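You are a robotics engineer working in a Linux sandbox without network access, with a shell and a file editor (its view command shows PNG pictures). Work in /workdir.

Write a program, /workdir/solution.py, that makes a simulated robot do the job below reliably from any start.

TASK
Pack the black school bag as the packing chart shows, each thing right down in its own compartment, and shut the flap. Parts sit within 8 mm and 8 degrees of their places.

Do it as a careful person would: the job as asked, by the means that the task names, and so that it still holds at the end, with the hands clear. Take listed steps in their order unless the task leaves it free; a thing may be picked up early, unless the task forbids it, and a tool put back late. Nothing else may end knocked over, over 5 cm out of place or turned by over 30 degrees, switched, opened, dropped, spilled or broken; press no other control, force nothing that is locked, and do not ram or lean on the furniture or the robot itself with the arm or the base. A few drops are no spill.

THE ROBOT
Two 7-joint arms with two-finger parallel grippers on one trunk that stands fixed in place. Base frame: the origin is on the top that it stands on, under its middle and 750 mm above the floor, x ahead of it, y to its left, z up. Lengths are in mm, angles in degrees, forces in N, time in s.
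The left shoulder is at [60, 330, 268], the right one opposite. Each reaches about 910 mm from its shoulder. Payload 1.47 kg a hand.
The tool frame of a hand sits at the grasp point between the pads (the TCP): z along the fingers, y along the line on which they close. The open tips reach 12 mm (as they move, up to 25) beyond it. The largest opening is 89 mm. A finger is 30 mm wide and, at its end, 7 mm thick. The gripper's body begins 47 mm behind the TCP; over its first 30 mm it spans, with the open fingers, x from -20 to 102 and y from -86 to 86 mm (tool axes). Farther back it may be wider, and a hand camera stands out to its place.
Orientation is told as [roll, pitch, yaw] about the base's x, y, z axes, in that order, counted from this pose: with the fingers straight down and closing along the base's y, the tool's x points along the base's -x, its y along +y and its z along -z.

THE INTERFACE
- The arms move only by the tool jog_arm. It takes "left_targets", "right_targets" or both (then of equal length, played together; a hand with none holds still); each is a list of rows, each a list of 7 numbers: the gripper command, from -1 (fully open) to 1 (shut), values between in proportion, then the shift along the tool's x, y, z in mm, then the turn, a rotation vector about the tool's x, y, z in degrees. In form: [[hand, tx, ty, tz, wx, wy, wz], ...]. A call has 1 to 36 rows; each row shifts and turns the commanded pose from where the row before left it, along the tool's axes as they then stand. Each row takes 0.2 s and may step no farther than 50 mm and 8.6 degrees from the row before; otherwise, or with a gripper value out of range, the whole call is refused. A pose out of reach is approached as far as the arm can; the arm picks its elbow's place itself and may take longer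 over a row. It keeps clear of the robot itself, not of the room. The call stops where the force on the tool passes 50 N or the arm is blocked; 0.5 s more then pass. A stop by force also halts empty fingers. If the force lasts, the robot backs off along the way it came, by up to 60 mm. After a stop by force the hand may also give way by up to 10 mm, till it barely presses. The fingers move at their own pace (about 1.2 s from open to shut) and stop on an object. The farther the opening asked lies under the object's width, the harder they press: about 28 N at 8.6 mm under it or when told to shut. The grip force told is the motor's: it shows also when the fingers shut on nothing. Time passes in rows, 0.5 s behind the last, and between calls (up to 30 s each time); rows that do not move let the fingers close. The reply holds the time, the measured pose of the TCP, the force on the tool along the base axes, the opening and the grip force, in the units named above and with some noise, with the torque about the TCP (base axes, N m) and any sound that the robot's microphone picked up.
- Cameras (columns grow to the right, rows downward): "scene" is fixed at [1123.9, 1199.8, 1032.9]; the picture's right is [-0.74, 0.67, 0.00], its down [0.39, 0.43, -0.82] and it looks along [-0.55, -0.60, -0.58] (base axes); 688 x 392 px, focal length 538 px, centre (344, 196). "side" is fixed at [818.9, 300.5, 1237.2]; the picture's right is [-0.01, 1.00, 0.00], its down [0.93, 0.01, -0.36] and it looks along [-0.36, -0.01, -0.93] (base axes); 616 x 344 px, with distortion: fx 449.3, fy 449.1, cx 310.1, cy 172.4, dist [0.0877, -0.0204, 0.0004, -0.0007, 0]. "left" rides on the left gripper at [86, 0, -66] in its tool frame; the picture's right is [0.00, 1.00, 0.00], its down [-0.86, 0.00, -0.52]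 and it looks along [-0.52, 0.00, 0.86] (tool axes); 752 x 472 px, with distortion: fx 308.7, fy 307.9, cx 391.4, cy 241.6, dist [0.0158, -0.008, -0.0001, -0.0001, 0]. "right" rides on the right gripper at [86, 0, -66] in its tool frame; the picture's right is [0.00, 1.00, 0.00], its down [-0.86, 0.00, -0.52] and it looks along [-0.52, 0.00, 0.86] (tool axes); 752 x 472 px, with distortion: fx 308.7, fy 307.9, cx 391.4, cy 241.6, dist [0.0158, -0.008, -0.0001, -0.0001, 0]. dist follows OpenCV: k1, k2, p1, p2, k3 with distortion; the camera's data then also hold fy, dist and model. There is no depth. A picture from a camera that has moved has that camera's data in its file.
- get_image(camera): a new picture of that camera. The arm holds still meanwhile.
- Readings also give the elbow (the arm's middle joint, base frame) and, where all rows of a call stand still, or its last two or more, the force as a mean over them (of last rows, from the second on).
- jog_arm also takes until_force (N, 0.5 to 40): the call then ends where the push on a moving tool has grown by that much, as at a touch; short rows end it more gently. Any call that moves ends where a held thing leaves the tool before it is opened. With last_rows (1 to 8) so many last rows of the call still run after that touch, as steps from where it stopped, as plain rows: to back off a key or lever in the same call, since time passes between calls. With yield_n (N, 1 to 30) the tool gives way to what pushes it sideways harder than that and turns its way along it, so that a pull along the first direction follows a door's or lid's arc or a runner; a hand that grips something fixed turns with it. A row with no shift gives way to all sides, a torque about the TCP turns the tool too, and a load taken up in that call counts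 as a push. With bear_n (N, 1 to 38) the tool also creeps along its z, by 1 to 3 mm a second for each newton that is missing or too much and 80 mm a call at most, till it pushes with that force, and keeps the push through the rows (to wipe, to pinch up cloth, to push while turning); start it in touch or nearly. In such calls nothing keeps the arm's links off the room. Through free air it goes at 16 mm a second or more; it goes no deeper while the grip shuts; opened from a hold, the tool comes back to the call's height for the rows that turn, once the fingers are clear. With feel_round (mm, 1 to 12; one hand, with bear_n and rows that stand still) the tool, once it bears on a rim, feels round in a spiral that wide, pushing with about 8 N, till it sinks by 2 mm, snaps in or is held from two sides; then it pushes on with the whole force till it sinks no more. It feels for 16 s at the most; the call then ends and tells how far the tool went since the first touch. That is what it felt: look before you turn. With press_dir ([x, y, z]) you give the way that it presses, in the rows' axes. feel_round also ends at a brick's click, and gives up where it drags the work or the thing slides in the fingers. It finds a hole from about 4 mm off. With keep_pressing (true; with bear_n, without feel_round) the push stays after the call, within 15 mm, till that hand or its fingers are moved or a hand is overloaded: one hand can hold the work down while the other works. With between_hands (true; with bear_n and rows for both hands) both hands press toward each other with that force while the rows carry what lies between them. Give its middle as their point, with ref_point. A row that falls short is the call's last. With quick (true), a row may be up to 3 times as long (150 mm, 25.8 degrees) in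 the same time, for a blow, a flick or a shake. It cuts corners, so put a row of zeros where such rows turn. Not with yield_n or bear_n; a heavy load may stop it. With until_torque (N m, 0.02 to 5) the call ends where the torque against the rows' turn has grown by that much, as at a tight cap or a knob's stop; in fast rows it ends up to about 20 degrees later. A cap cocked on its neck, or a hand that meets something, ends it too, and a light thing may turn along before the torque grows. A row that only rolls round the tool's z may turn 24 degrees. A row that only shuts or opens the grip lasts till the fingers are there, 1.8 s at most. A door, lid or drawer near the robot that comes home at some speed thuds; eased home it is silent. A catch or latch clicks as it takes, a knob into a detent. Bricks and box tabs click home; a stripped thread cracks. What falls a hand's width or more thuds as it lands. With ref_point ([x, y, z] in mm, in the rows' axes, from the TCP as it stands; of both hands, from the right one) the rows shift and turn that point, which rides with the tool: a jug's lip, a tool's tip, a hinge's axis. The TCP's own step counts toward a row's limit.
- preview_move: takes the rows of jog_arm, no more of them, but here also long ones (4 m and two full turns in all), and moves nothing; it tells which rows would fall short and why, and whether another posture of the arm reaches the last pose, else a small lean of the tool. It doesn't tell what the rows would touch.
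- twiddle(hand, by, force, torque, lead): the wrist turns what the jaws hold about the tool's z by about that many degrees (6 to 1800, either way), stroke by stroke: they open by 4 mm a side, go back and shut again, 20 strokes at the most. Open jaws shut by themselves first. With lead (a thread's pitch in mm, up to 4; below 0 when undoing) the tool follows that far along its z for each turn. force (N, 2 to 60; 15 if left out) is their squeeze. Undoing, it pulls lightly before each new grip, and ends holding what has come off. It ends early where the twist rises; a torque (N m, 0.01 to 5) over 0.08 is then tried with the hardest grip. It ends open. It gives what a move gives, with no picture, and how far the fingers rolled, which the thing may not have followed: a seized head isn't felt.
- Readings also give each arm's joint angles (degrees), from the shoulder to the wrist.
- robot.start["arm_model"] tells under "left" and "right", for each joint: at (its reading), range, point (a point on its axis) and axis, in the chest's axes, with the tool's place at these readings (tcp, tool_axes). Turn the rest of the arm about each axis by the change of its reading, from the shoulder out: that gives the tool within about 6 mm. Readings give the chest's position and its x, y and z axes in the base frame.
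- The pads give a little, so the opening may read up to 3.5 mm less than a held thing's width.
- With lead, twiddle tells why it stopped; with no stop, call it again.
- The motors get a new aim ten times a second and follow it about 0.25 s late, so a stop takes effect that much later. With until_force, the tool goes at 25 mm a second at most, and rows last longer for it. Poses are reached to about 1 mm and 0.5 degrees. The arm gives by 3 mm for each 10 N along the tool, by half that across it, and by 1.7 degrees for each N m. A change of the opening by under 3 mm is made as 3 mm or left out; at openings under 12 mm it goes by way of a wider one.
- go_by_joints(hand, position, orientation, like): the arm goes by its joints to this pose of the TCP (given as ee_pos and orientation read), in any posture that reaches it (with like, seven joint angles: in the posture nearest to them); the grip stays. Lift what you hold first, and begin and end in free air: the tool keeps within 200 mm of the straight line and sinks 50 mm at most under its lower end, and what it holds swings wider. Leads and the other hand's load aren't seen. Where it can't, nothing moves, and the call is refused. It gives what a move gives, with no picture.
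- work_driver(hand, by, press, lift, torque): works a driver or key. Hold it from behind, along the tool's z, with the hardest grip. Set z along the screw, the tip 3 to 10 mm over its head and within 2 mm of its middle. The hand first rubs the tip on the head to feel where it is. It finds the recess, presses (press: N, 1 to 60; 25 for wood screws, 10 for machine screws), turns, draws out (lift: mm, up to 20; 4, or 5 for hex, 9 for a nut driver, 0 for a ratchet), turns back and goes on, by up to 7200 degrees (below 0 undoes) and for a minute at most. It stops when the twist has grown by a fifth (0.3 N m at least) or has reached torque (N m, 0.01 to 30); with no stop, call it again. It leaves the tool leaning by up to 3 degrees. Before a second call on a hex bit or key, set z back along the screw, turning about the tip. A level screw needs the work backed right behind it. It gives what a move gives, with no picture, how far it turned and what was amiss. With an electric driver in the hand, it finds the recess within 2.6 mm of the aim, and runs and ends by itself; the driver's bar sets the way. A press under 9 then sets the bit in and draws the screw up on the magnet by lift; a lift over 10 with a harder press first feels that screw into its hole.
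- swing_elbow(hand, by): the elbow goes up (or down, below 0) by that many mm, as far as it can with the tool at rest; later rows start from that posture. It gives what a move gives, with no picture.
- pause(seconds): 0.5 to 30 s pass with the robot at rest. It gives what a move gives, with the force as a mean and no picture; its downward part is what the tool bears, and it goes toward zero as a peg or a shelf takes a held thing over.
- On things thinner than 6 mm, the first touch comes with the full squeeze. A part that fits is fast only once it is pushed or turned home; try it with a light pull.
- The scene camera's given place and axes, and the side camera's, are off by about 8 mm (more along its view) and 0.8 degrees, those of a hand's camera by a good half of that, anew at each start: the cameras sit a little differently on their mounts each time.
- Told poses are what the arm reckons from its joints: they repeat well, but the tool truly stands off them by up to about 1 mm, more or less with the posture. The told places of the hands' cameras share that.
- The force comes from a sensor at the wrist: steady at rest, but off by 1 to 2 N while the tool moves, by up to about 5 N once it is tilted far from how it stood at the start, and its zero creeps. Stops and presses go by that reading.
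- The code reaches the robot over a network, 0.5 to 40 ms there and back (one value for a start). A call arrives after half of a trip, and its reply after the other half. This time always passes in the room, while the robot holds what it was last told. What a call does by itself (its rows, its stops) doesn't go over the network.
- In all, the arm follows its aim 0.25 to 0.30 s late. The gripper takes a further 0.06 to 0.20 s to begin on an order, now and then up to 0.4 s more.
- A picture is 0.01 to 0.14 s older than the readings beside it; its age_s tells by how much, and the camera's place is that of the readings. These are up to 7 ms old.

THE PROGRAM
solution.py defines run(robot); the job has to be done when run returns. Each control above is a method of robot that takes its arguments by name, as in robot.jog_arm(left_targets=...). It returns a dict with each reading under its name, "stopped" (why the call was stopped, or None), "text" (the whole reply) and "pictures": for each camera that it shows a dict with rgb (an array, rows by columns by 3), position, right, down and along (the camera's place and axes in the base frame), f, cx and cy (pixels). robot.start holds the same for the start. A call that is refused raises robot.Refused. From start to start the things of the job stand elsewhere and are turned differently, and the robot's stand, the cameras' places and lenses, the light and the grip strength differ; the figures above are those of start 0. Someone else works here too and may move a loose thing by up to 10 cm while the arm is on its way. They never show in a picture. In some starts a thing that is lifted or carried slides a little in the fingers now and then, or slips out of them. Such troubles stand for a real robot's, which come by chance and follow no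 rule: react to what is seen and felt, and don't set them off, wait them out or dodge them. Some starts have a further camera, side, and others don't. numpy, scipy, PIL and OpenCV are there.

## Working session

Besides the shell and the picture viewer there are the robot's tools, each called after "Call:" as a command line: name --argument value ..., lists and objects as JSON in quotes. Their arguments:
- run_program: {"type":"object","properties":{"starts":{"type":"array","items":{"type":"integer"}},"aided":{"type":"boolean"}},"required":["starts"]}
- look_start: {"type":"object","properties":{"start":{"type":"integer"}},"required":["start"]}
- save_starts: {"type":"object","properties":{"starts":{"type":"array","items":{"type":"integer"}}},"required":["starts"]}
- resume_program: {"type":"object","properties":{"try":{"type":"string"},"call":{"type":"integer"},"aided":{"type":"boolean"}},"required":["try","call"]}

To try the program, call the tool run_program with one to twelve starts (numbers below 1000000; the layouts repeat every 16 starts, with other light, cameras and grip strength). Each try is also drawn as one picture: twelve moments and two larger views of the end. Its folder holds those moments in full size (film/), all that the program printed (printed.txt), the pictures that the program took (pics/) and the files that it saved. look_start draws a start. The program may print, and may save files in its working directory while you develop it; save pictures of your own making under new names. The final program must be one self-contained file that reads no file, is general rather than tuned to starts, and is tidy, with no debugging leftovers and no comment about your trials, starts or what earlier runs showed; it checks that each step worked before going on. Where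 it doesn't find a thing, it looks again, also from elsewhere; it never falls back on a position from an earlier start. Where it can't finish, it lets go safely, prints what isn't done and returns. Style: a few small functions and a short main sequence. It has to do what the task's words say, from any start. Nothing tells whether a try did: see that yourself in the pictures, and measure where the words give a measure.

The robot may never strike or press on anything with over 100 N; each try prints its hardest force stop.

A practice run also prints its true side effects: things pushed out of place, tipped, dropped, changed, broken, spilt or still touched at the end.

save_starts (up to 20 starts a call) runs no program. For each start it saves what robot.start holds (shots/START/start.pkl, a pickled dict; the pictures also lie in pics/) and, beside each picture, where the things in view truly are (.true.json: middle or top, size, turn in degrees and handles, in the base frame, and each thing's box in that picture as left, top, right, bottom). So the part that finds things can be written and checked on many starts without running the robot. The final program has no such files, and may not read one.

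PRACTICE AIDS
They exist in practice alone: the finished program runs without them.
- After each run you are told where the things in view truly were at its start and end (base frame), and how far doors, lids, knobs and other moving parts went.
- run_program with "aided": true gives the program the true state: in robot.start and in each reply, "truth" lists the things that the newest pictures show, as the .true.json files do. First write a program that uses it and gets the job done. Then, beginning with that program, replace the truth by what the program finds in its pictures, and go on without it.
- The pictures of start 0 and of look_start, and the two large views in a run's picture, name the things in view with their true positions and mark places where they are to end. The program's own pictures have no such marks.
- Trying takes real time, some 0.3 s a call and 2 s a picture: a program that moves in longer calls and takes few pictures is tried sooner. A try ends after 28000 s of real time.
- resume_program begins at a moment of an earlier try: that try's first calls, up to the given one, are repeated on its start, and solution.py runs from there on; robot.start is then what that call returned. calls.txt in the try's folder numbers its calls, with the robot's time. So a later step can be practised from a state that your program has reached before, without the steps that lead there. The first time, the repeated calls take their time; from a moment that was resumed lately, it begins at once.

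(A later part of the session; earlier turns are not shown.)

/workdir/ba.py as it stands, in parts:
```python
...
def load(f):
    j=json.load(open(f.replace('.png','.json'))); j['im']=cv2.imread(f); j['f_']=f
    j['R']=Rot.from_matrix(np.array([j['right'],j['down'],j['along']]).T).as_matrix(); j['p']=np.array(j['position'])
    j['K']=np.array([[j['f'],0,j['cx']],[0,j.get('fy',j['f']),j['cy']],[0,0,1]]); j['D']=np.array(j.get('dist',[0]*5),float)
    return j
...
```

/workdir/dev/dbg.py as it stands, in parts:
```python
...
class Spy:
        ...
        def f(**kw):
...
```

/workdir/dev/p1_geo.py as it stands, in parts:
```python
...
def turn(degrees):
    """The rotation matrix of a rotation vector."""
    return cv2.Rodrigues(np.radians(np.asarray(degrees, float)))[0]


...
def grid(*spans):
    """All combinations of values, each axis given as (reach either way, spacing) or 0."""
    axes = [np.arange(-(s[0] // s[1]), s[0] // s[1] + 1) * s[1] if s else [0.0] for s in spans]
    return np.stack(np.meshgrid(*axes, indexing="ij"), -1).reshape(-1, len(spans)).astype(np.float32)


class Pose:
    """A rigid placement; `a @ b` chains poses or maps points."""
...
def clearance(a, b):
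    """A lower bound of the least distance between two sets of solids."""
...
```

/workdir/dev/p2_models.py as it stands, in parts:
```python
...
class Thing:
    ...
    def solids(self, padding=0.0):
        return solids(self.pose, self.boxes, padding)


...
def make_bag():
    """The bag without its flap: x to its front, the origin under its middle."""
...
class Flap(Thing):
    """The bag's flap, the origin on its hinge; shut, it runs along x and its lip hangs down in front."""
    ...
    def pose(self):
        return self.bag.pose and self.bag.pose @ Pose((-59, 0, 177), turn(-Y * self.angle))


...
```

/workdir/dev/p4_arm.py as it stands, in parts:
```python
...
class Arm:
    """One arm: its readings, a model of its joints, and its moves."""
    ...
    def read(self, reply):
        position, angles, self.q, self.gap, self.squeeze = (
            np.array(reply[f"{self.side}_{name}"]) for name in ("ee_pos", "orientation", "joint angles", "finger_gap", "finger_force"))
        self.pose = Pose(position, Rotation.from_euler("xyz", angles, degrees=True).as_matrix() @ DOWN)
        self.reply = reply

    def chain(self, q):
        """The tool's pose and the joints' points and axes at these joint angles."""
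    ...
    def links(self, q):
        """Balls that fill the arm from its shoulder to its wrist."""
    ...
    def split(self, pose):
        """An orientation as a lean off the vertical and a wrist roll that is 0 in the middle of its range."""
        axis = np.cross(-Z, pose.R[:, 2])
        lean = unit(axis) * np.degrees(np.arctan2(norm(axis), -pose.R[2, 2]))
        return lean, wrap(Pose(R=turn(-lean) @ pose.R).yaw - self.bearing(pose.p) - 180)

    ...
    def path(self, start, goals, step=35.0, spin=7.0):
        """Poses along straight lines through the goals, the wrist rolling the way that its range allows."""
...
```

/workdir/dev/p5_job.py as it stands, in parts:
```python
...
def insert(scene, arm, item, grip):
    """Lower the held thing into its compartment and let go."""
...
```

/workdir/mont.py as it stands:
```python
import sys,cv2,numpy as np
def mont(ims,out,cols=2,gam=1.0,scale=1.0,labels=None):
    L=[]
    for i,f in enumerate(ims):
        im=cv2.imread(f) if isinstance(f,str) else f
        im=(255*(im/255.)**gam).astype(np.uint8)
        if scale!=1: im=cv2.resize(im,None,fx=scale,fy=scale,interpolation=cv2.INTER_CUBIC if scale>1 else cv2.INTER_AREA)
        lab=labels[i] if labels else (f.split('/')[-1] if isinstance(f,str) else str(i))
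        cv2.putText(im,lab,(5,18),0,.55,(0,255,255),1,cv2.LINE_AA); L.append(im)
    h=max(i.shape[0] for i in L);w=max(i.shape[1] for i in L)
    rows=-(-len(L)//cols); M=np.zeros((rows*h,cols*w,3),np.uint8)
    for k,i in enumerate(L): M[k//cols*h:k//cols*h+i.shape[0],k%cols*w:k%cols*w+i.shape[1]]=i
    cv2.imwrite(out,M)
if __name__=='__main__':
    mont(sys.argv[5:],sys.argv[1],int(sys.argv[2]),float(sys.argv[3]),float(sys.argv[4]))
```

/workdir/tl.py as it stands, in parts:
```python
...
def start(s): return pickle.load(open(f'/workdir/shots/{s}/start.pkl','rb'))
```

```bash
cd /workdir; for s in 1 3 4 6 7; do echo == $s; grep -E '^(the|GUESS|BLOCK|regard|bag)' runs/010_start$s/printed.txt | sed -e 's/np.float64//g' -e 's/ off .* bag .*\] \[(/ [(/' | awk '{ if ($1=="regard") { s=$0; sub(/.*slide \[/,"",s); sub(/\].*/,"",s); n=split(s,a," "); m=0; for(i=1;i<=n;i++){v=a[i]<0?-a[i]:a[i]; if(v>m)m=v}; if(m>1.5) print } else print }' | cut -c1-220; done
```

```text
== 1
bag [329.16 214.57  -0.  ] [ 0.    0.   -3.12] [(0.9), (0.88), (0.91), (0.9), (0.96), (0.94)] [ 3.22  3.67 12.83 -0.21 -0.15  0.78] [ 0.03  2.95 -5.94  0.3  -0.21  0.87]
regard red dictionary slide [-0.26 -0.61  2.34  0.06  0.16 -0.12] [(0.62), (0.55), (0.43), (0.81)]
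regard flowered pencil case slide [ 0.05  2.33 -1.64 -2.55 -0.23  0.04] [(0.69), (0.51), (0.91), (0.64)]
regard flowered pencil case slide [ 0.24 -2.1   0.81 -0.16 -0.22  0.01] [(0.78), (0.58), (0.9), (0.77)]
regard teal flask slide [-0.13  2.36  0.68 -2.17  0.05 -0.01] [(0.75), (0.27), (0.92), (0.91)]
regard teal flask slide [-0.25 -1.75 -0.05  1.46 -0.09 -0.01] [(0.71), (0.48), (0.91), (0.94)]
regard pencil tin slide [ 0.29 -0.93 -1.77  0.48 -0.28 -0.08] [(0.76), (0.61), (0.47), (0.9)]
BLOCKED [  0.06  -0.02 105.69   0.04  -0.11  -0.05]
regard pencil tin slide [-0.29  0.86  1.74  0.16  0.02  0.  ] [(0.62), (0.49), (0.81), (0.91)]
regard green exercise book slide [-0.09 -1.3   2.01 -0.09 -0.13 -0.2 ] [(0.86), (0.52), (0.85), (0.91)]
regard beige reading book slide [ 0.1  -0.62  1.65 -0.17 -0.4  -0.31] [(0.9), (0.65), (0.82), (0.0)]
regard beige reading book slide [ 0.07 -1.2   6.14 -0.28  0.04  0.07] [(0.66), (0.48), (0.35), (0.65)]
regard document case slide [ 0.21  1.56  1.21 -0.31 -0.32 -0.3 ] [(0.82), (0.72), (0.56), (0.4)]
BLOCKED [  0.1    0.28 167.21  -0.28   0.12  -0.24]
== 3
bag [348.39 209.21   0.  ] [ 0.   -0.   -5.36] [(0.89), (0.88), (0.92), (0.91), (0.9), (0.9)] [-4.67  1.71 -6.58  0.48 -0.12 -0.05] [-1.55 -0.34  5.78 -0.1   0.45  0.27]
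regard red dictionary slide [-0.15  0.64  1.72  0.01  0.12  0.03] [(0.86), (0.56), (0.89), (0.89)]
regard teal flask slide [ 0.13 -1.94  0.62  0.07 -0.05  0.01] [(0.75), (0.45), (0.95), (0.91)]
== 4
bag [306.55 201.58  -0.  ] [  0.    -0.   -11.22] [(0.89), (0.88), (0.94), (0.85), (0.87), (0.89)] [ 1.15  1.3   2.58 -0.19  0.87 -0.58] [-4.74 -1.53  0.78  0.24  0.25 -1.  ]
GUESS moved flowered pencil case [440.27 509.76  83.  ] [  0.   0. -45.] [445.0, 505.0, 83.0] 46.0 180
the left arm finds no free way
GUESS moved flowered pencil case [433.52 507.54  80.76] [-35.43 -84.32 -38.02] [445.0, 505.0, 83.0] 46.0 180
the flowered pencil case was moved
GUESS moved flowered pencil case [432.79 506.12  80.15] [-35.6  -84.88 -35.33] [445.0, 505.0, 83.0] 46.0 180
the flowered pencil case was moved
regard teal flask slide [ 0.12 -2.1   1.34  0.09 -0.1   0.  ] [(0.76), (0.37), (0.91), (0.88)]
regard teal flask slide [-0.04  1.59 -0.5  -0.28 -0.14 -0.  ] [(0.76), (0.46), (0.92), (0.92)]
regard pencil tin slide [ -0.34   0.49 -12.     0.19   0.01  -0.08] [(0.62), (0.56), (0.94), (0.79)]
regard pencil tin slide [-0.18  0.38 11.82  0.76  0.05 -0.04] [(0.63), (0.57), (0.93), (0.78)]
== 6
bag [327.86 210.91  -0.  ] [-0.    0.   -1.05] [(0.9), (0.88), (0.9), (0.9), (0.87), (0.9)] [-1.3   3.94  5.34  0.82 -0.1  -0.01] [-0.58  3.22 -0.89  0.11  0.07  0.05]
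regard pencil tin slide [ 0.2   1.51  1.16 -0.14 -0.24 -0.07] [(0.63), (0.73), (0.85), (0.84)]
regard green exercise book slide [ 0.    1.54 -4.38  0.16 -0.05  0.04] [(0.81), (0.75), (0.89), (0.84)]
regard white magazine slide [-0.16  1.88  1.13  0.28 -0.15 -0.11] [(0.93), (0.75), (0.75), (0.41)]
regard white magazine slide [ 0.05  0.68  2.22  0.2  -0.   -0.05] [(0.76), (0.32), (0.7), (0.09)]
the document case slipped out of the fingers
GUESS moved document case [ 280.33 -139.96  145.54] [0.   0.26 6.01] [282.0, -137.0, 89.0] 96.0 0
== 7
bag [336.62 214.35  -0.  ] [ 0.   -0.   -0.93] [(0.91), (0.88), (0.91), (0.96), (0.9), (0.89)] [ 4.05  0.87 -4.26  0.09  0.28 -0.02] [ 1.33  0.36 -3.63  1.04  0.17 -0.31]
the red dictionary slipped out of the fingers
GUESS moved red dictionary [356.66 490.47 113.03] [ 0.14 -0.1   3.86] [359.0, 491.0, 54.0] 93.0 0
regard red dictionary slide [ 0.02  0.59  1.94 -0.26 -0.07 -0.07] [(0.9), (0.59), (0.95), (0.87)]
the fingers met something over the flowered pencil case
GUESS moved flowered pencil case [436.84 504.55  16.02] [-68.34 -69.59 -64.28] [372.0, 502.0, 20.0] -175.0 90
the left arm finds no free way
the left arm finds no free way
the pencil tin slipped out of the fingers
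GUESS moved pencil tin [463.1  -97.24 262.36] [ 0.04  0.15 13.21] [464.0, -102.0, 88.0] 103.0 0
the pencil tin slipped out of the fingers
GUESS moved pencil tin [ 463.9  -102.51  142.87] [-0.    0.18 12.87] [466.0, -104.0, 88.0] 103.0 0
regard pencil tin slide [-0.35  0.09 -1.78  0.47  0.05 -0.03] [(0.65), (0.48), (0.89), (0.86)]
regard pencil tin slide [-0.08 -0.2  -2.47  0.11  0.12 -0.09] [(0.84), (0.52), (0.83), (0.88)]
regard green exercise book slide [ 0.09  0.1  -4.48  0.37  0.23  0.16] [(0.81), (0.78), (0.88), (0.87)]
regard white magazine slide [ 0.24  0.78 -3.29  0.13  0.1  -0.1 ] [(0.93), (0.77), (0.7), (0.72)]
```

```bash
cd /workdir; cat > /tmp/t4.py <<'E'
import sys; sys.path.insert(0,'/workdir')
from vt import *
exec(open('dev/p4_arm.py').read())
import re
rows=[]
for d in sorted(glob.glob('runs/009*')+glob.glob('runs/010*')):
    s=int(d.split('start')[1])
    class Rb: start=pickle.load(open(f'shots/{s}/start.pkl','rb'))
    A=Arm(Rb,'left'); txt=open(d+'/printed.txt').read()
    m=re.search(r'^bag \[(.*?)\] \[(.*?)\]',txt,re.M); bag=make_bag(); flap=Flap(bag)
    bag.pose=Pose(np.array(m[1].split(),float),turn(np.array(m[2].split(),float)))
    for l in txt.split('\n'):
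        m=re.search(r'T \d+ school bag \[.*-> \[(.*?)\] (\S+)',l)
        if m: c=eval(m[1]); bag.pose=Pose([c[0],c[1],0],turn(Z*(float(m[2])-90)))
        m=re.search(r'\[(\d+)\] \S+ (\w+) L .*? q(\[.*?\])',l)
        if not m: continue
        q=np.array(eval(m[3]),float); lean=re.search(r'leant on something, up to (\d+)',l)
        _,pts,ax=A.chain(q); B,u=-ax[1],-ax[2]; f=np.cross(B,u); f*=np.sign(f@np.cross(Z,B)+1e-9) if False else 1
        P=np.vstack([np.c_[g[:,0]+100,g[:,1]+75,0*g[:,0]] for g in [grid((47,4),(80,4))]]+[np.c_[147+0*g[:,0],g[:,1]+75,g[:,0]-40] for g in [grid((40,4),(80,4))]])
        L=(flap.pose@P-pts[0])@np.array([f,B,u]).T
        rows.append((s,int(m[1]),m[2],q,int(lean[1]) if lean else 0,L,clearance(A.links(q),flap.solids())))
pickle.dump(rows,open('/tmp/rows.pkl','wb'))
for s,c,k,q,F,L,cl in rows:
    r=np.hypot(L[:,0],L[:,1]-0); dd=np.sqrt(L[:,0]**2+L[:,1]**2+np.minimum(L[:,2],0)**2); i=dd.argmin()
    if F or dd[i]<66: print(s,c,k[:3],q[:3],'F',F,'model',round(cl),'axis dist',round(dd[i]),L[i].round())
E
python /tmp/t4.py
```

```text
1 67 jog [ 18.  43. -17.] F 0 model 18 axis dist 61 [-60. -12. 127.]
3 67 jog [  2.  48. -31.] F 21 model 18 axis dist 63 [-63.   3. 148.]
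3 68 jog [ -2.  48. -32.] F 22 model 18 axis dist 64 [-64.   6. 148.]
3 69 jog [ -2.  48. -32.] F 26 model 18 axis dist 64 [-64.   6. 148.]
3 70 go_ [  0. -13. -24.] F 16 model 58 axis dist 113 [-105.    9.  -42.]
4 64 jog [ 15.  35. -17.] F 21 model 23 axis dist 69 [-69.  -5. 111.]
4 65 jog [ 14.  36. -16.] F 36 model 20 axis dist 67 [-67.  -3. 113.]
4 66 jog [ 14.  36. -16.] F 29 model 20 axis dist 67 [-67.  -3. 113.]
4 67 jog [ 15.  35. -16.] F 56 model 23 axis dist 69 [-69.  -5. 111.]
5 22 go_ [ 24. -34. -41.] F 10 model 55 axis dist 71 [-47.  -4. -53.]
5 24 go_ [ 44. -53. -57.] F 11 model 60 axis dist 71 [-27. -13. -64.]
5 26 jog [ 44. -53. -57.] F 5 model 60 axis dist 71 [-27. -13. -64.]
5 27 jog [ 46. -50. -69.] F 5 model 60 axis dist 71 [-30. -15. -63.]
5 28 jog [ 48. -48. -74.] F 5 model 60 axis dist 71 [-31. -18. -61.]
5 29 jog [ 47. -49. -74.] F 5 model 60 axis dist 71 [-31. -16. -62.]
5 30 jog [ 44. -52. -63.] F 4 model 60 axis dist 71 [-28. -13. -64.]
5 32 jog [ 62. -17. -27.] F 5 model 60 axis dist 72 [-60. -15. -37.]
5 96 jog [ 32.  35. -36.] F 10 model 12 axis dist 47 [-46.  -9.  96.]
5 98 jog [ 32.  41. -36.] F 53 model 2 axis dist 37 [-36.  -9. 100.]
5 99 jog [ 31.  42. -35.] F 57 model -1 axis dist 35 [-34.  -7. 101.]
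5 100 jog [ 31.  42. -35.] F 54 model -1 axis dist 35 [-34.  -7. 101.]
5 101 jog [ 31.  42. -34.] F 63 model 3 axis dist 39 [-38. -11. 104.]
5 102 jog [ 34.  33. -37.] F 52 model 20 axis dist 57 [-56. -11.  98.]
5 103 jog [ 34.  33. -37.] F 0 model 20 axis dist 57 [-56. -11.  98.]
5 243 go_ [  7.   3. -29.] F 9 model 16 axis dist 80 [-59.  53. -14.]
6 59 jog [ -6.  33. -43.] F 7 model 22 axis dist 76 [-76.   6. 111.]
6 60 jog [ -6.  32. -43.] F 6 model 24 axis dist 78 [-77.   6. 109.]
6 61 jog [  0.  15. -51.] F 6 model 36 axis dist 85 [-85.   1.   5.]
```

```bash
cd /workdir; ls; ls dev runs; cat mk.sh; wc -l dev/*.py; cat dev/p1_geo.py dev/p2_models.py
```

```text
ba.py
dev
mk.sh
mont.py
pics
runs
shapefit.py
shots
solution.py
start0
tl.py
tri.py
v
vt.py
dev:
arm_old.py
base.py
dbg.py
e1.py
e2.py
e3.py
e4.py
p1_geo.py
p2_models.py
p3_vision.py
p4_arm.py
p5_job.py

runs:
003_start2
004_start0
005_start0
006_start0
007_start0
008_start10
009_start0
010_start1
010_start3
010_start4
010_start5
010_start6
010_start7
cd /workdir; cat dev/p1_geo.py dev/p2_models.py dev/p3_vision.py dev/p4_arm.py dev/p5_job.py dev/dbg.py > solution.py; python -c "import ast;ast.parse(open('solution.py').read())"
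  177 dev/arm_old.py
   42 dev/base.py
   53 dev/dbg.py
   28 dev/e1.py
   33 dev/e2.py
   21 dev/e3.py
    9 dev/e4.py
  128 dev/p1_geo.py
  135 dev/p2_models.py
  169 dev/p3_vision.py
  150 dev/p4_arm.py
  292 dev/p5_job.py
 1237 total
"""Packs the school bag as its chart shows and shuts the flap.

Things are found by fitting models of their edges to the pictures of the hand cameras.
Lengths are in mm and angles in degrees. A thing's own x is its thickness, toward the front.
"""
from itertools import product

import cv2
import numpy as np
from numpy.linalg import norm
from scipy.spatial.transform import Rotation

X, Y, Z = np.eye(3)
DOWN = np.diag([-1.0, 1.0, -1.0])       # the tool's axes at orientation zero
FULL_GAP = 89.0


class Trouble(Exception):
    """A step did not work."""


# ---------------------------------------------------------------- geometry

def unit(v):
    return v / (norm(v, axis=-1, keepdims=True) + 1e-12)


def turn(degrees):
    """The rotation matrix of a rotation vector."""
    return cv2.Rodrigues(np.radians(np.asarray(degrees, float)))[0]


def turn_of(R):
    return Rotation.from_matrix(R).as_rotvec(degrees=True)


def wrap(angle):
    return (angle + 180.0) % 360.0 - 180.0


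def grid(*spans):
    """All combinations of values, each axis given as (reach either way, spacing) or 0."""
    axes = [np.arange(-(s[0] // s[1]), s[0] // s[1] + 1) * s[1] if s else [0.0] for s in spans]
    return np.stack(np.meshgrid(*axes, indexing="ij"), -1).reshape(-1, len(spans)).astype(np.float32)


class Pose:
    """A rigid placement; `a @ b` chains poses or maps points."""

    def __init__(self, p=(0, 0, 0), R=np.eye(3)):
        self.p, self.R = np.array(p, float), np.array(R, float)

    def __matmul__(self, other):
        if isinstance(other, Pose):
            return Pose(self @ other.p, self.R @ other.R)
        return np.asarray(other, float) @ self.R.T + self.p

    def inv(self):
        return Pose(-self.R.T @ self.p, self.R.T)

    def shifted(self, by):
        return Pose(self.p + by, self.R)

    def raised(self, by):
        return self.shifted(Z * by)

    def at_height(self, z):
        return self.raised(z - self.p[2])

    def nudged(self, step):
        """Shifted and turned along its own axes by a six-vector."""
        return self @ Pose(step[:3], turn(step[3:]))

    def step_to(self, other):
        rel = self.inv() @ other
        return np.r_[rel.p, turn_of(rel.R)]

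    def near(self, other, distance, angle):
        step = self.step_to(other)
        return norm(step[:3]) < distance and norm(step[3:]) < angle

    @property
    def yaw(self):
        return np.degrees(np.arctan2(-self.R[0, 1], self.R[1, 1]))


def hand_pose(p, yaw, lean=0.0):
    """Fingers down at this yaw; lean tips the camera toward looking straight down."""
    return Pose(p, turn(Z * yaw) @ turn(Y * lean) @ DOWN)


def solids(pose, boxes, radius=0.0):
    """Boxes (low and high corner) as rows of centre, three axes, half size and a padding radius."""
    boxes = np.array(boxes, float).reshape(-1, 2, 3)
    return np.c_[pose @ boxes.mean(1), np.tile(pose.R.T.ravel(), (len(boxes), 1)),
                 abs(boxes[:, 1] - boxes[:, 0]) / 2, radius * np.ones(len(boxes))]


def balls(centres, radii):
    return solids(Pose(), np.stack([centres, centres], 1), np.array(radii))


def clearance(a, b):
    """A lower bound of the least distance between two sets of solids."""
    apart = a[:, None, :3] - b[:, :3]
    axes_a, axes_b = a[:, 3:12].reshape(-1, 3, 3), b[:, 3:12].reshape(-1, 3, 3)
    local = np.einsum("ijk,jak->ija", apart, axes_b)
    outside = local - np.clip(local, -b[:, 12:15], b[:, 12:15])
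    rough = norm(outside, axis=2) - (norm(a[:, 12:15], axis=1) + a[:, 15])[:, None] - b[:, 15]
    i, j = np.nonzero(rough < 60)
    if not len(i):
        return 60.0
    A, B = axes_a[i], axes_b[j]
    ways = unit(np.concatenate([A, B, np.cross(A[:, :, None], B[:, None]).reshape(-1, 9, 3), outside[i, j, None] @ B], 1))
    gaps = (abs(ways @ apart[i, j, :, None]) - abs(ways @ A.swapaxes(1, 2)) @ a[i, 12:15, None]
            - abs(ways @ B.swapaxes(1, 2)) @ b[j, 12:15, None])[..., 0]
    return min(60.0, (gaps.max(1) - a[i, 15] - b[j, 15]).min())


def hidden(eye, points, blockers):
    """Which points lie behind one of these solids."""
    axes, half = blockers[:, 3:12].reshape(-1, 3, 3), blockers[:, 12:15] + blockers[:, 15:]
    origin = np.einsum("jak,jk->ja", axes, eye - blockers[:, :3])
    rays = ((points - eye) @ axes.reshape(-1, 3).T).reshape(len(points), len(axes), 3) + 1e-9
    enter, leave = (-half * np.sign(rays) - origin) / rays, (half * np.sign(rays) - origin) / rays
    enter, leave = enter.max(2), leave.min(2)
    return ((enter < leave) & (enter > 0) & (enter < 1)).any(1)


# ---------------------------------------------------------------- models of the things

def edge(a, b, face, other_face, rounding=0.0, shade=0.0):
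    """Samples along an edge; shade tells whether `face` is lighter (1) or darker (-1) than what lies past it."""
    a, b = np.array(a, float), np.array(b, float)
    count = max(1, int(norm(b - a) / 5))
    points = a + np.outer(np.arange(count) + 0.5, b - a) / count
    return np.c_[points, np.tile(np.r_[unit(b - a), face, other_face, rounding, shade], (count, 1))]


def box_edges(low, high, rounding=0.0, only=None, shade=0.0):
    """The edges of a box; `only` lists the pairs of faces whose edges are wanted."""
    middle, half = (np.array(high) + low) / 2, (np.array(high) - low) / 2 - rounding
    pairs = only or [(s * a, t * b) for a, b in ((Z, X), (Z, Y), (X, Y)) for s, t in product((1, -1), repeat=2)]
    ends = [(middle + (a + b) * half, np.cross(a, b) * half) for a, b in pairs]
    return np.vstack([edge(at - along, at + along, a, b, rounding, shade) for (at, along), (a, b) in zip(ends, pairs)])


def tube_edges(radius, low, high, rounding):
    """The sides and rims of a cylinder round z."""
    rows = [edge(Z * (low + rounding), Z * (high - rounding), a, b, radius) for a, b in product((X, -X), (Y, -Y))]
    for angle, (z, cap) in product(range(0, 360, 12), ((low + rounding, -Z), (high - rounding, Z))):
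        out, along, _ = turn(Z * angle).T
        at = out * (radius - rounding) + Z * z
        rows.append(edge(at - along, at + along, cap, out, rounding))
    return np.vstack(rows)


class Thing:
    """A rigid model: its edges, the boxes round it, the boxes that hide its own far edges, and its pose."""
    pose = None

    def __init__(self, name, edges, boxes, inset=0.5):
        self.name, self.edges, self.boxes = name, np.vstack(edges), np.sort(np.array(boxes, float), axis=1)
        self.core = self.boxes + [[inset], [-inset]]

    def solids(self, padding=0.0):
        return solids(self.pose, self.boxes, padding)


class Item(Thing):
    """One of the things to pack; place is the middle of its compartment's floor in the bag."""

    def __init__(self, name, size, place, rounding=0.0):
        self.size = np.array(size, float)
        half = self.size / 2
        super().__init__(name, [box_edges(-half, half, rounding)], [(-half, half)], 0.5 + 0.3 * rounding)
        self.place = Pose(place).raised(half[2])
        self.width, self.round = self.size[0], False


def make_flask():
    flask = Item("teal flask", (55, 55, 156), (-25, 119.3, 6))
    flask.edges = np.vstack([tube_edges(27.3, -78, 42.5, 3.5), tube_edges(20.7, 48.7, 77.6, 2.7)])
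    flask.core = np.array([((-19, -19, -77), (19, 19, 42)), ((-14, -14, 42), (14, 14, 76))])
    flask.width, flask.round = 41.5, True
    return flask


def make_document_case():
    case = Item("document case", (18, 228, 162), (-44, -32.8, 6), 2)
    paper = np.array([5, 105, 73.5])
    case.edges = np.vstack([case.edges, box_edges(-paper, paper)])
    case.core = np.array([(0.5 - paper, paper - 0.5), ((-7, -30, 75), (7, 30, 79))])
    return case


def make_items():
    """The things in the order in which they are packed: the low ones first."""
    return [Item("red dictionary", (32, 140, 100), (56, -78, 40)),
            Item("flowered pencil case", (32, 54, 158), (30, 119.3, 6), 7),
            make_flask(),
            Item("pencil tin", (24, 82, 160), (56.3, 41.3, 6), 4),
            Item("green exercise book", (7, 226, 144), (22.5, -32.8, 6)),
            Item("beige reading book", (17, 226, 150), (0.5, -32.8, 6)),
            Item("white magazine", (7, 226, 156), (-21.5, -32.8, 6)),
            make_document_case()]


def make_bag():
    """The bag without its flap: x to its front, the origin under its middle."""
    back, front, right, left = (Z, -X), (Z, X), (Z, -Y), (Z, Y)
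    dividers = [((x - 3.1, -150, 0), (x + 3.1, 84.5, top), [back, front, right])
                for x, top in ((-30, 124), (-13, 119), (14, 114), (31, 109))]
    dividers += [((-55, 84.5, 0), (78, 88.7, 115), [right, left]),
                 ((4.9, 88.7, 0), (11.1, 150, 110), [back, front, left]),
                 ((49, 88.7, 0), (78, 150, 100), [back, left]),
                 ((34, -6, 0), (78, -1.8, 105), [right, left]),
                 ((34, -1.8, 0), (41.4, 84.5, 105), [front]),
                 ((71.2, -1.8, 0), (78, 84.5, 105), [back]),
                 ((34, -150, 0), (78, -6, 40.3), [right])]
    edges = [box_edges(low, high, only=sides, shade=1) for low, high, sides in dividers]
    walls = [((-59, -150, 0), (-55, 150, 174)), ((78, -150, 0), (82, 150, 117))]
    for side in (Y, -Y):
        walls.append((side * 150 - X * 59, side * 154 + (82, 0, 172)))
        edges += [edge(side * 154 + (-54, 0, 173), side * 154 + (76, 0, 173), *faces, 1.5, 1)
                  for faces in ((Z, -side), (-side, -Z))]
        edges += [edge(side * 154 - X * 55, side * 154 + X * 78, side, -Z, shade=-1)]
    pocket = ((82, -115, 20), (94.5, 115, 90))
    return Thing("school bag", edges, walls + [d[:2] for d in dividers] + [pocket])


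class Flap(Thing):
    """The bag's flap, the origin on its hinge; shut, it runs along x and its lip hangs down in front."""

    def __init__(self, bag):
        panel, lip = ((0, -155, -1.5), (147, 155, 1.5)), ((143.5, -155, -80), (147, 155, 0))
        edges = [box_edges(*panel, only=list(product((Z, -Z), (Y, -Y))), shade=-1),
                 box_edges(*lip, only=list(product((X, -X), (Y, -Y))), shade=-1)]
        super().__init__("flap", edges, [panel, lip])
        self.bag, self.angle = bag, 150.0

    @property
    def pose(self):
        return self.bag.pose and self.bag.pose @ Pose((-59, 0, 177), turn(-Y * self.angle))


def tip_reach(gap):
    """How far the finger tips reach beyond the TCP at this opening."""
    return np.sqrt(55.0 ** 2 - (gap / 2 - 9) ** 2) - 30.0


def hand_boxes(gap):
    tip, inner = tip_reach(gap), gap / 2
    fingers = [((-15, s * inner, tip - end), (15, s * (inner + thick), tip - begin))
               for s in (1, -1) for begin, end, thick in ((0, 8, 7), (8, 45, 13), (42, tip + 80, max(42, 60 - inner)))]
    return fingers + [((-20, -52, -80), (20, 52, -55)), ((-38, -52, -160), (38, 52, -68)), ((38, -30, -115), (102, 30, -47))]


# The desk top, the wall, the post between the arms and the corner where the chart stands.
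ROOM = np.vstack([solids(Pose(), [((-240, -400, -40), (560, 1400, 0)), ((-300, -1000, 0), (-240, 1400, 1200))]),
                  solids(Pose((30, 10, 0), turn(-14 * Y)), ((-45, -45, 0), (45, 45, 900))),
                  solids(Pose((225, 400, 0), turn(-28 * Y)), ((-150, 0, 0), (0, 500, 322)))])
```

```bash
cd /workdir; cat dev/p3_vision.py dev/p4_arm.py
```

```text
# ---------------------------------------------------------------- fitting models to pictures

ON_TABLE = np.array([5, 5, 0.01, 0.01, 0.01, 3])        # how far a pose may give in a fit
STANDING = np.array([5, 5, 1, 1, 0.3, 3])
FREE = np.array([5, 5, 5, 3, 3, 3])
POSTURE_SLACK = np.array([0.3, 0.3, 0.3, 0.07, 0.07, 0.07])


class Mount:
    """How a camera sits off its told place, and how sure that is."""

    def __init__(self):
        self.step = np.zeros(6)
        self.information = np.diag(np.array([6, 6, 6, 0.6, 0.6, 0.6]) ** -2.0)


class View:
    """A picture with its camera, and the parts of the robot that may hide things in it."""

    def __init__(self, picture, mount, blockers):
        axes = np.array([picture["right"], picture["down"], picture["along"]]).T
        self.told = Pose(picture["position"], Rotation.from_matrix(axes).as_matrix())
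        self.mount, self.slack, self.blockers = mount, np.zeros(6), blockers
        self.focus = np.array([picture["f"], picture.get("fy", picture["f"])])
        self.centre = np.array([picture["cx"], picture["cy"]]) - 0.5
        self.bend = picture.get("dist", [0, 0])[:2]
        self.rgb = picture["rgb"].astype(np.float32)
        tone = cv2.GaussianBlur(100 * (self.rgb / np.percentile(self.rgb, 80)) ** np.float32(0.7), (0, 0), 0.6).astype(np.float32)
        self.slopes = [cv2.Sobel(tone, cv2.CV_32F, *way, scale=1 / 8) for way in ((1, 0), (0, 1))]

    @property
    def pose(self):
        return self.told.nudged(self.mount.step + self.slack)

    def pixels(self, local):
        """Where points of the camera's frame show, and which of them are in the picture."""
        flat = local[..., :2] / np.maximum(local[..., 2:], 1)
        r2 = np.minimum((flat ** 2).sum(-1, keepdims=True), 3)
        at = flat * (1 + self.bend[0] * r2 + self.bend[1] * r2 ** 2) * self.focus + self.centre
        return at, (local[..., 2] > 25) & (at > 3).all(-1) & (at < np.array(self.rgb.shape[1::-1]) - 4).all(-1)


def sample(image, at):
    at = at.astype(np.float32)
    return cv2.remap(image, at[..., 0], at[..., 1], cv2.INTER_LINEAR, borderMode=cv2.BORDER_REPLICATE)


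class Outline:
    """The visible edge samples of a thing in one view, and the contrast found across each."""

    def __init__(self, view, thing, others, reach):
        point, along, face, other, (rounding, shade) = (*np.split(thing.edges[:, :12], 4, 1), thing.edges[:, 12:].T)
        camera = view.pose
        relative = camera.inv() @ thing.pose
        sight = unit(relative.inv().p - point)
        facing, other_facing = (face * sight).sum(1), (other * sight).sum(1)
        crease = (facing > 0) & (other_facing > 0)
        out = unit(face * abs(other_facing)[:, None] + other * abs(facing)[:, None])
        point = point + out * rounding[:, None]
        local = relative @ point
        at, seen = view.pixels(local)
        seen &= (facing * other_facing < 0) | crease & (rounding == 0) & ((np.minimum(facing, other_facing) > 0.06) | (shade > 0))
        blockers = np.vstack([view.blockers, solids(thing.pose, thing.core)]
                             + [o.solids(1.0) for o in others if o is not thing and o.pose is not None])
        seen[seen] = ~hidden(camera.p, thing.pose @ point[seen], blockers)
        local, point, at, shade = local[seen], point[seen], at[seen], shade[seen]
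        plane = np.cross(local, along[seen] @ relative.R.T)
        outward = np.where(facing[seen, None] > 0, other[seen], out[seen]) @ relative.R.T
        plane *= np.sign((plane * outward).sum(1, keepdims=True)) / (norm(plane[:, :2], axis=1, keepdims=True) + 1e-9)
        pull = plane * view.focus[0] / local[:, 2:]
        self.by_camera = -np.c_[pull, np.radians(np.cross(local, pull))]
        self.by_thing = np.c_[pull @ relative.R, np.radians(np.cross(point, pull @ relative.R))]
        self.view, self.thing, self.at, self.across, self.index = view, thing, at, plane[:, :2], np.flatnonzero(seen)
        self.offsets = np.arange(-reach, reach + 0.1, 0.5)
        self.contrast = self.profiles(shade) if len(at) else np.zeros((0, len(self.offsets)))

    def profiles(self, shade):
        line = self.at[:, None] + self.offsets[:, None] * self.across[:, None]
        aside = self.across[:, None, ::-1] * (1.7, -1.7)
        slope = sum(sample(image, line + k * aside) * self.across[:, axis, None, None]
                    for axis, image in enumerate(self.view.slopes) for k in (-1, 0, 1)) / 3
        return np.where(shade[:, None] == 0, norm(slope, axis=2) / 3 ** 0.5, -shade[:, None] * slope.mean(2)).clip(0)

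    def peaks(self):
        """How surely each place across each sample is the crest of an edge, from 0 to 1."""
        c = self.contrast
        crest = np.pad((c[:, 1:-1] > c[:, :-2]) & (c[:, 1:-1] >= c[:, 2:]), ((0, 0), (1, 1)))
        return crest * c ** 2 / (c ** 2 + 1.2 ** 2)

    def misses(self, spread):
        """For each sample the way to its likeliest edge, in pixels, and the trust in that."""
        peaks, rows = self.peaks(), np.arange(len(self.at))
        best = (peaks * self.contrast ** 0.5 * np.exp(-0.5 * (self.offsets / spread) ** 2)).argmax(1).clip(1, len(self.offsets) - 2)
        before, top, after = (self.contrast[rows, best + k] for k in (-1, 0, 1))
        fine = (0.5 * (after - before) / np.maximum(2 * top - before - after, 1e-6)).clip(-0.5, 0.5)
        return self.offsets[best] + 0.5 * fine, peaks[rows, best]

    def votes(self, shifts, spread):
        """How well the edges are met when the samples shift as given, one column for each trial."""
        peaks = self.peaks()
        table = np.zeros_like(peaks, np.float32)
        for k in range(-int(4 * spread), int(4 * spread) + 1):
            table = np.maximum(table, np.roll(peaks, k, 1) * np.exp(-0.125 * (k / spread) ** 2))
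        table[:, [0, -1]] = 0
        column = (2 * shifts + (table.shape[1] / 2)).astype(np.int32).clip(0, table.shape[1] - 1)
        return np.take_along_axis(table, column, 1).sum(0)


def sweep(views, thing, others, steps, spread=1.5):
    """Move the thing by the one of these small steps that meets the most edges."""
    total = np.zeros(len(steps))
    for view in views:
        outline = Outline(view, thing, others, 40)
        total += outline.votes(outline.by_thing.astype(np.float32) @ steps.T, spread)
    thing.pose = thing.pose.nudged(steps[((total + 1) * (1 - 0.004 * norm(steps, axis=1))).argmax()])


def line_up(view, thing, others):
    """Find roughly how far an uncalibrated camera is off, by the edges of one thing."""
    steps = grid((20, 2), (20, 2), (16, 4), 0, 0, (3, 1))
    outline = Outline(view, thing, others, 40)
    view.slack = view.slack + steps[outline.votes(outline.by_camera.astype(np.float32) @ steps.T, 1.5).argmax()]


def fit(views, freedoms, others, spreads=(3, 2, 1.5, 1, 1), calibrate=False):
    """Adjust the poses of things, given with their freedom, and the cameras till the edges agree."""
    things, mounts = list(freedoms), list({view.mount: 0 for view in views})
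    slot = {key: np.arange(6) + 6 * i for i, key in enumerate(things + views + mounts)}
    begun = {thing: thing.pose for thing in things} | {mount: mount.step for mount in mounts}
    prior = np.zeros((6 * len(slot),) * 2)
    for key, at in slot.items():
        prior[np.ix_(at, at)] = key.information if key in mounts else np.diag(freedoms.get(key, POSTURE_SLACK) ** -2.0)
    for spread in spreads:
        outlines = [Outline(view, thing, others, 2 * spread + 1) for view in views for thing in things]
        miss, trust = map(np.concatenate, zip(*[outline.misses(spread) for outline in outlines]))
        J, row = np.zeros((len(miss), len(prior))), 0
        for outline in outlines:
            block, row = J[row:row + len(outline.at)], row + len(outline.at)
            block[:, slot[outline.thing]] = outline.by_thing
            block[:, slot[outline.view]] = block[:, slot[outline.view.mount]] = outline.by_camera
        state = np.concatenate([begun[thing].step_to(thing.pose) for thing in things] + [view.slack for view in views]
                               + [mount.step - begun[mount] for mount in mounts])
        step = np.zeros(len(prior))
        for _ in range(4):
            weight = 0.5 * trust / (1 + ((miss - J @ step) / (0.6 * spread)) ** 2) ** 2
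            information = prior + J.T @ (J * weight[:, None])
            step = np.linalg.solve(information, J.T @ (weight * miss) - prior @ state)
        for thing in things:
            thing.pose = thing.pose.nudged(step[slot[thing]])
        for view in views:
            view.slack = view.slack + step[slot[view]]
        for mount in mounts:
            mount.step = mount.step + step[slot[mount]]
    for mount in mounts:
        if calibrate:
            mount.information = np.linalg.inv(np.linalg.inv(information)[np.ix_(slot[mount], slot[mount])])
        else:
            for view in views:
                view.slack = view.slack + (mount.step - begun[mount]) * (view.mount is mount)
            mount.step = begun[mount]


def support(views, thing, others):
    """The share of the thing's visible edges that the pictures bear out."""
    found = [Outline(view, thing, others, 3).misses(1.0) for view in views]
    miss, trust = map(np.concatenate, zip(*found))
    return (trust * (abs(miss) < 1.0)).sum() / (len(miss) + 10)


# ---------------------------------------------------------------- the arms

CAMERA = Pose((86, 0, -66), turn(Y * -31.0) @ turn(Z * 90.0))      # in the tool's frame


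def viewpoint(target, azimuth, elevation, distance):
    """The hand pose whose camera sees the target from that side, clear of the fingers."""
    eye = target + distance * turn(Z * azimuth) @ turn(-Y * elevation) @ X
    hand = hand_pose((0, 0, 0), azimuth + 180, elevation - 70)
    return hand.shifted(eye - hand @ CAMERA.p)


class Arm:
    """One arm: its readings, a model of its joints, and its moves."""

    def __init__(self, robot, side):
        self.robot, self.side, self.mount = robot, side, Mount()
        model = robot.start["arm_model"][side]
        chest = Pose(robot.start["chest position"], np.array(robot.start["chest axes"]).T)
        self.q0, self.limits = np.array(model["at"]), np.array(model["range"]) + (5, -5)
        self.limits[3] = 25, 166
        self.points, self.axes = chest @ model["point"], unit(np.array(model["axis"]) @ chest.R.T)
        self.sense = np.sign(self.axes[0, 2])
        self.read(robot.start)
        self.tool0 = self.aim = self.pose
        self.command = -1.0

    def read(self, reply):
        position, angles, self.q, self.gap, self.squeeze = (
            np.array(reply[f"{self.side}_{name}"]) for name in ("ee_pos", "orientation", "joint angles", "finger_gap", "finger_force"))
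        self.pose = Pose(position, Rotation.from_euler("xyz", angles, degrees=True).as_matrix() @ DOWN)
        self.reply = reply

    def chain(self, q):
        """The tool's pose and the joints' points and axes at these joint angles."""
        turns = Rotation.from_rotvec(self.axes * (q - self.q0)[:, None], degrees=True).as_matrix()
        R, p, points, axes = np.eye(3), np.zeros(3), [], []
        for point, axis, rotation in zip(self.points, self.axes, turns):
            points.append(R @ point + p)
            axes.append(R @ axis)
            R = R @ rotation
            p = points[-1] - R @ point
        return Pose(p, R) @ self.tool0, np.array(points), np.array(axes)

    def links(self, q):
        """Balls that fill the arm from its shoulder to its wrist."""
        _, points, axes = self.chain(q)
        shoulder, elbow, wrist, flange = points[[0, 3, 4, 6]]
        bulge, up = self.sense * axes[1:3]
        centres = [shoulder + b * bulge + u * up for b, u in ((75, 0), (75, 45), (60, 90), (20, 120), (0, 165), (0, 215), (0, 260))]
        centres += [elbow + side * axes[3] for side in (-60, 0, 60)] + list(np.linspace(elbow, wrist, 7)[1:])
        centres += [wrist + side * axes[5] for side in (-45, 45)] + list(np.linspace(wrist, flange, 3)[1:])
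        return balls(centres, 48.0)

    def hand(self):
        return solids(self.pose, hand_boxes(self.gap))

    def solve(self, q, pose, rounds, free=np.ones(7)):
        """Joint angles near q that reach the pose, changed by least squares as the arm itself does; else None."""
        for _ in range(rounds):
            tool, points, axes = self.chain(q)
            miss = np.r_[pose.p - tool.p, 4 * np.degrees(cv2.Rodrigues(pose.R @ tool.R.T)[0][:, 0])]
            if norm(miss) < 1:
                return q
            J = np.r_[np.radians(np.cross(axes, tool.p - points).T), 4 * axes.T] * free
            step = J.T @ np.linalg.solve(J @ J.T + 0.02 * np.eye(6), miss)
            q = np.clip(q + step * min(1, 25 / abs(step).max()), *self.limits.T)
        return None

    def bearing(self, p):
        return np.degrees(np.arctan2(*(p - self.points[0])[1::-1]))

    def split(self, pose):
        """An orientation as a lean off the vertical and a wrist roll that is 0 in the middle of its range."""
        axis = np.cross(-Z, pose.R[:, 2])
        lean = unit(axis) * np.degrees(np.arctan2(norm(axis), -pose.R[2, 2]))
        return lean, wrap(Pose(R=turn(-lean) @ pose.R).yaw - self.bearing(pose.p) - 180)

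    def postures(self, pose):
        """Elbow-up postures that reach the pose, for a range of angles of the first joint."""
        straight = self.sense * self.bearing(pose.p - 247 * pose.R[:, 2])
        for twist in (0, 25, -25, 50, 75, -50, 100):
            first = np.array([straight + twist, -10, -twist, 110, 0, 80, -self.sense * self.split(pose)[1]])
            q = self.solve(first, pose, 25, np.arange(7) > 0)
            if q is not None:
                yield q

    def path(self, start, goals, step=35.0, spin=7.0):
        """Poses along straight lines through the goals, the wrist rolling the way that its range allows."""
        poses = []
        for a, b in zip([start, *goals], goals):
            (lean_a, roll_a), (lean_b, roll_b) = self.split(a), self.split(b)
            if a.near(b, np.inf, 30):
                roll_b = roll_a + wrap(roll_b - roll_a)
            begin, end = np.r_[a.p, lean_a, roll_a + self.bearing(a.p)], np.r_[b.p, lean_b, roll_b + self.bearing(b.p)]
            count = int(max(norm((end - begin)[:3]) / step, norm((end - begin)[3:]) / spin)) + 1
            poses += [Pose(v[:3], turn(v[3:6]) @ turn(Z * (v[6] + 180)) @ DOWN) for v in np.linspace(begin, end, count + 1)[1:]]
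        return poses

    def room_along(self, q, poses, obstacles):
        """The least room that the links have on the way through these poses; negative if it is out of reach."""
        room = 60.0
        for pose in poses:
            q = self.solve(q, pose, 6)
            if q is None or room < 0:
                return -100.0
            room = min(room, clearance(self.links(q), obstacles), 5 + 2 * abs(q[:, None] - self.limits).min())
        return room

    def room_swinging(self, q, obstacles):
        """The least room that the arm and the open hand have on the way by the joints to q."""
        between = np.linspace(self.q, q, 2 + int(abs(q - self.q).max() / 10))[1:]
        return min(clearance(np.vstack([self.links(b), solids(self.chain(b)[0], hand_boxes(FULL_GAP))]), obstacles) for b in between)

    def rows(self, poses):
        return [[self.command] + a.step_to(b).tolist() for a, b in zip([self.aim] + poses, poses)]

    def settle(self, reply, goal):
        self.read(reply)
        reached = not reply["stopped"] and self.pose.near(goal, 6, 3)
        self.aim = goal if reached else self.pose
        return reached

    def move(self, *goals, step=35.0, spin=7.0, **options):
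        """Go straight through the goals; tells whether the last one was reached."""
        poses = self.path(self.aim, goals, step, spin)
        for i in range(0, len(poses), 36):
            part = poses[i:i + 36]
            if not self.settle(self.robot.jog_arm(**{f"{self.side}_targets": self.rows(part)}, **options), part[-1]):
                return False
        return True

    def feel(self, goal, step=5.0, force=5.0):
        """Go slowly to the goal; tells whether it was reached without a touch."""
        return self.move(goal, step=step, spin=2.0, until_force=force)

    def swing(self, pose, q):
        """Go by the joints, through free air, to this pose and posture."""
        angles = Rotation.from_matrix(pose.R @ DOWN).as_euler("xyz", degrees=True)
        try:
            reply = self.robot.go_by_joints(hand=self.side, position=pose.p.tolist(), orientation=angles.tolist(), like=q.tolist())
        except self.robot.Refused:
            return False
        return self.settle(reply, pose)

    def open_to(self, gap):
        self.command = float(np.clip(1 - 2 * gap / FULL_GAP, -1, 1))
        self.read(self.robot.jog_arm(**{f"{self.side}_targets": [[self.command, 0, 0, 0, 0, 0, 0]]}))
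```

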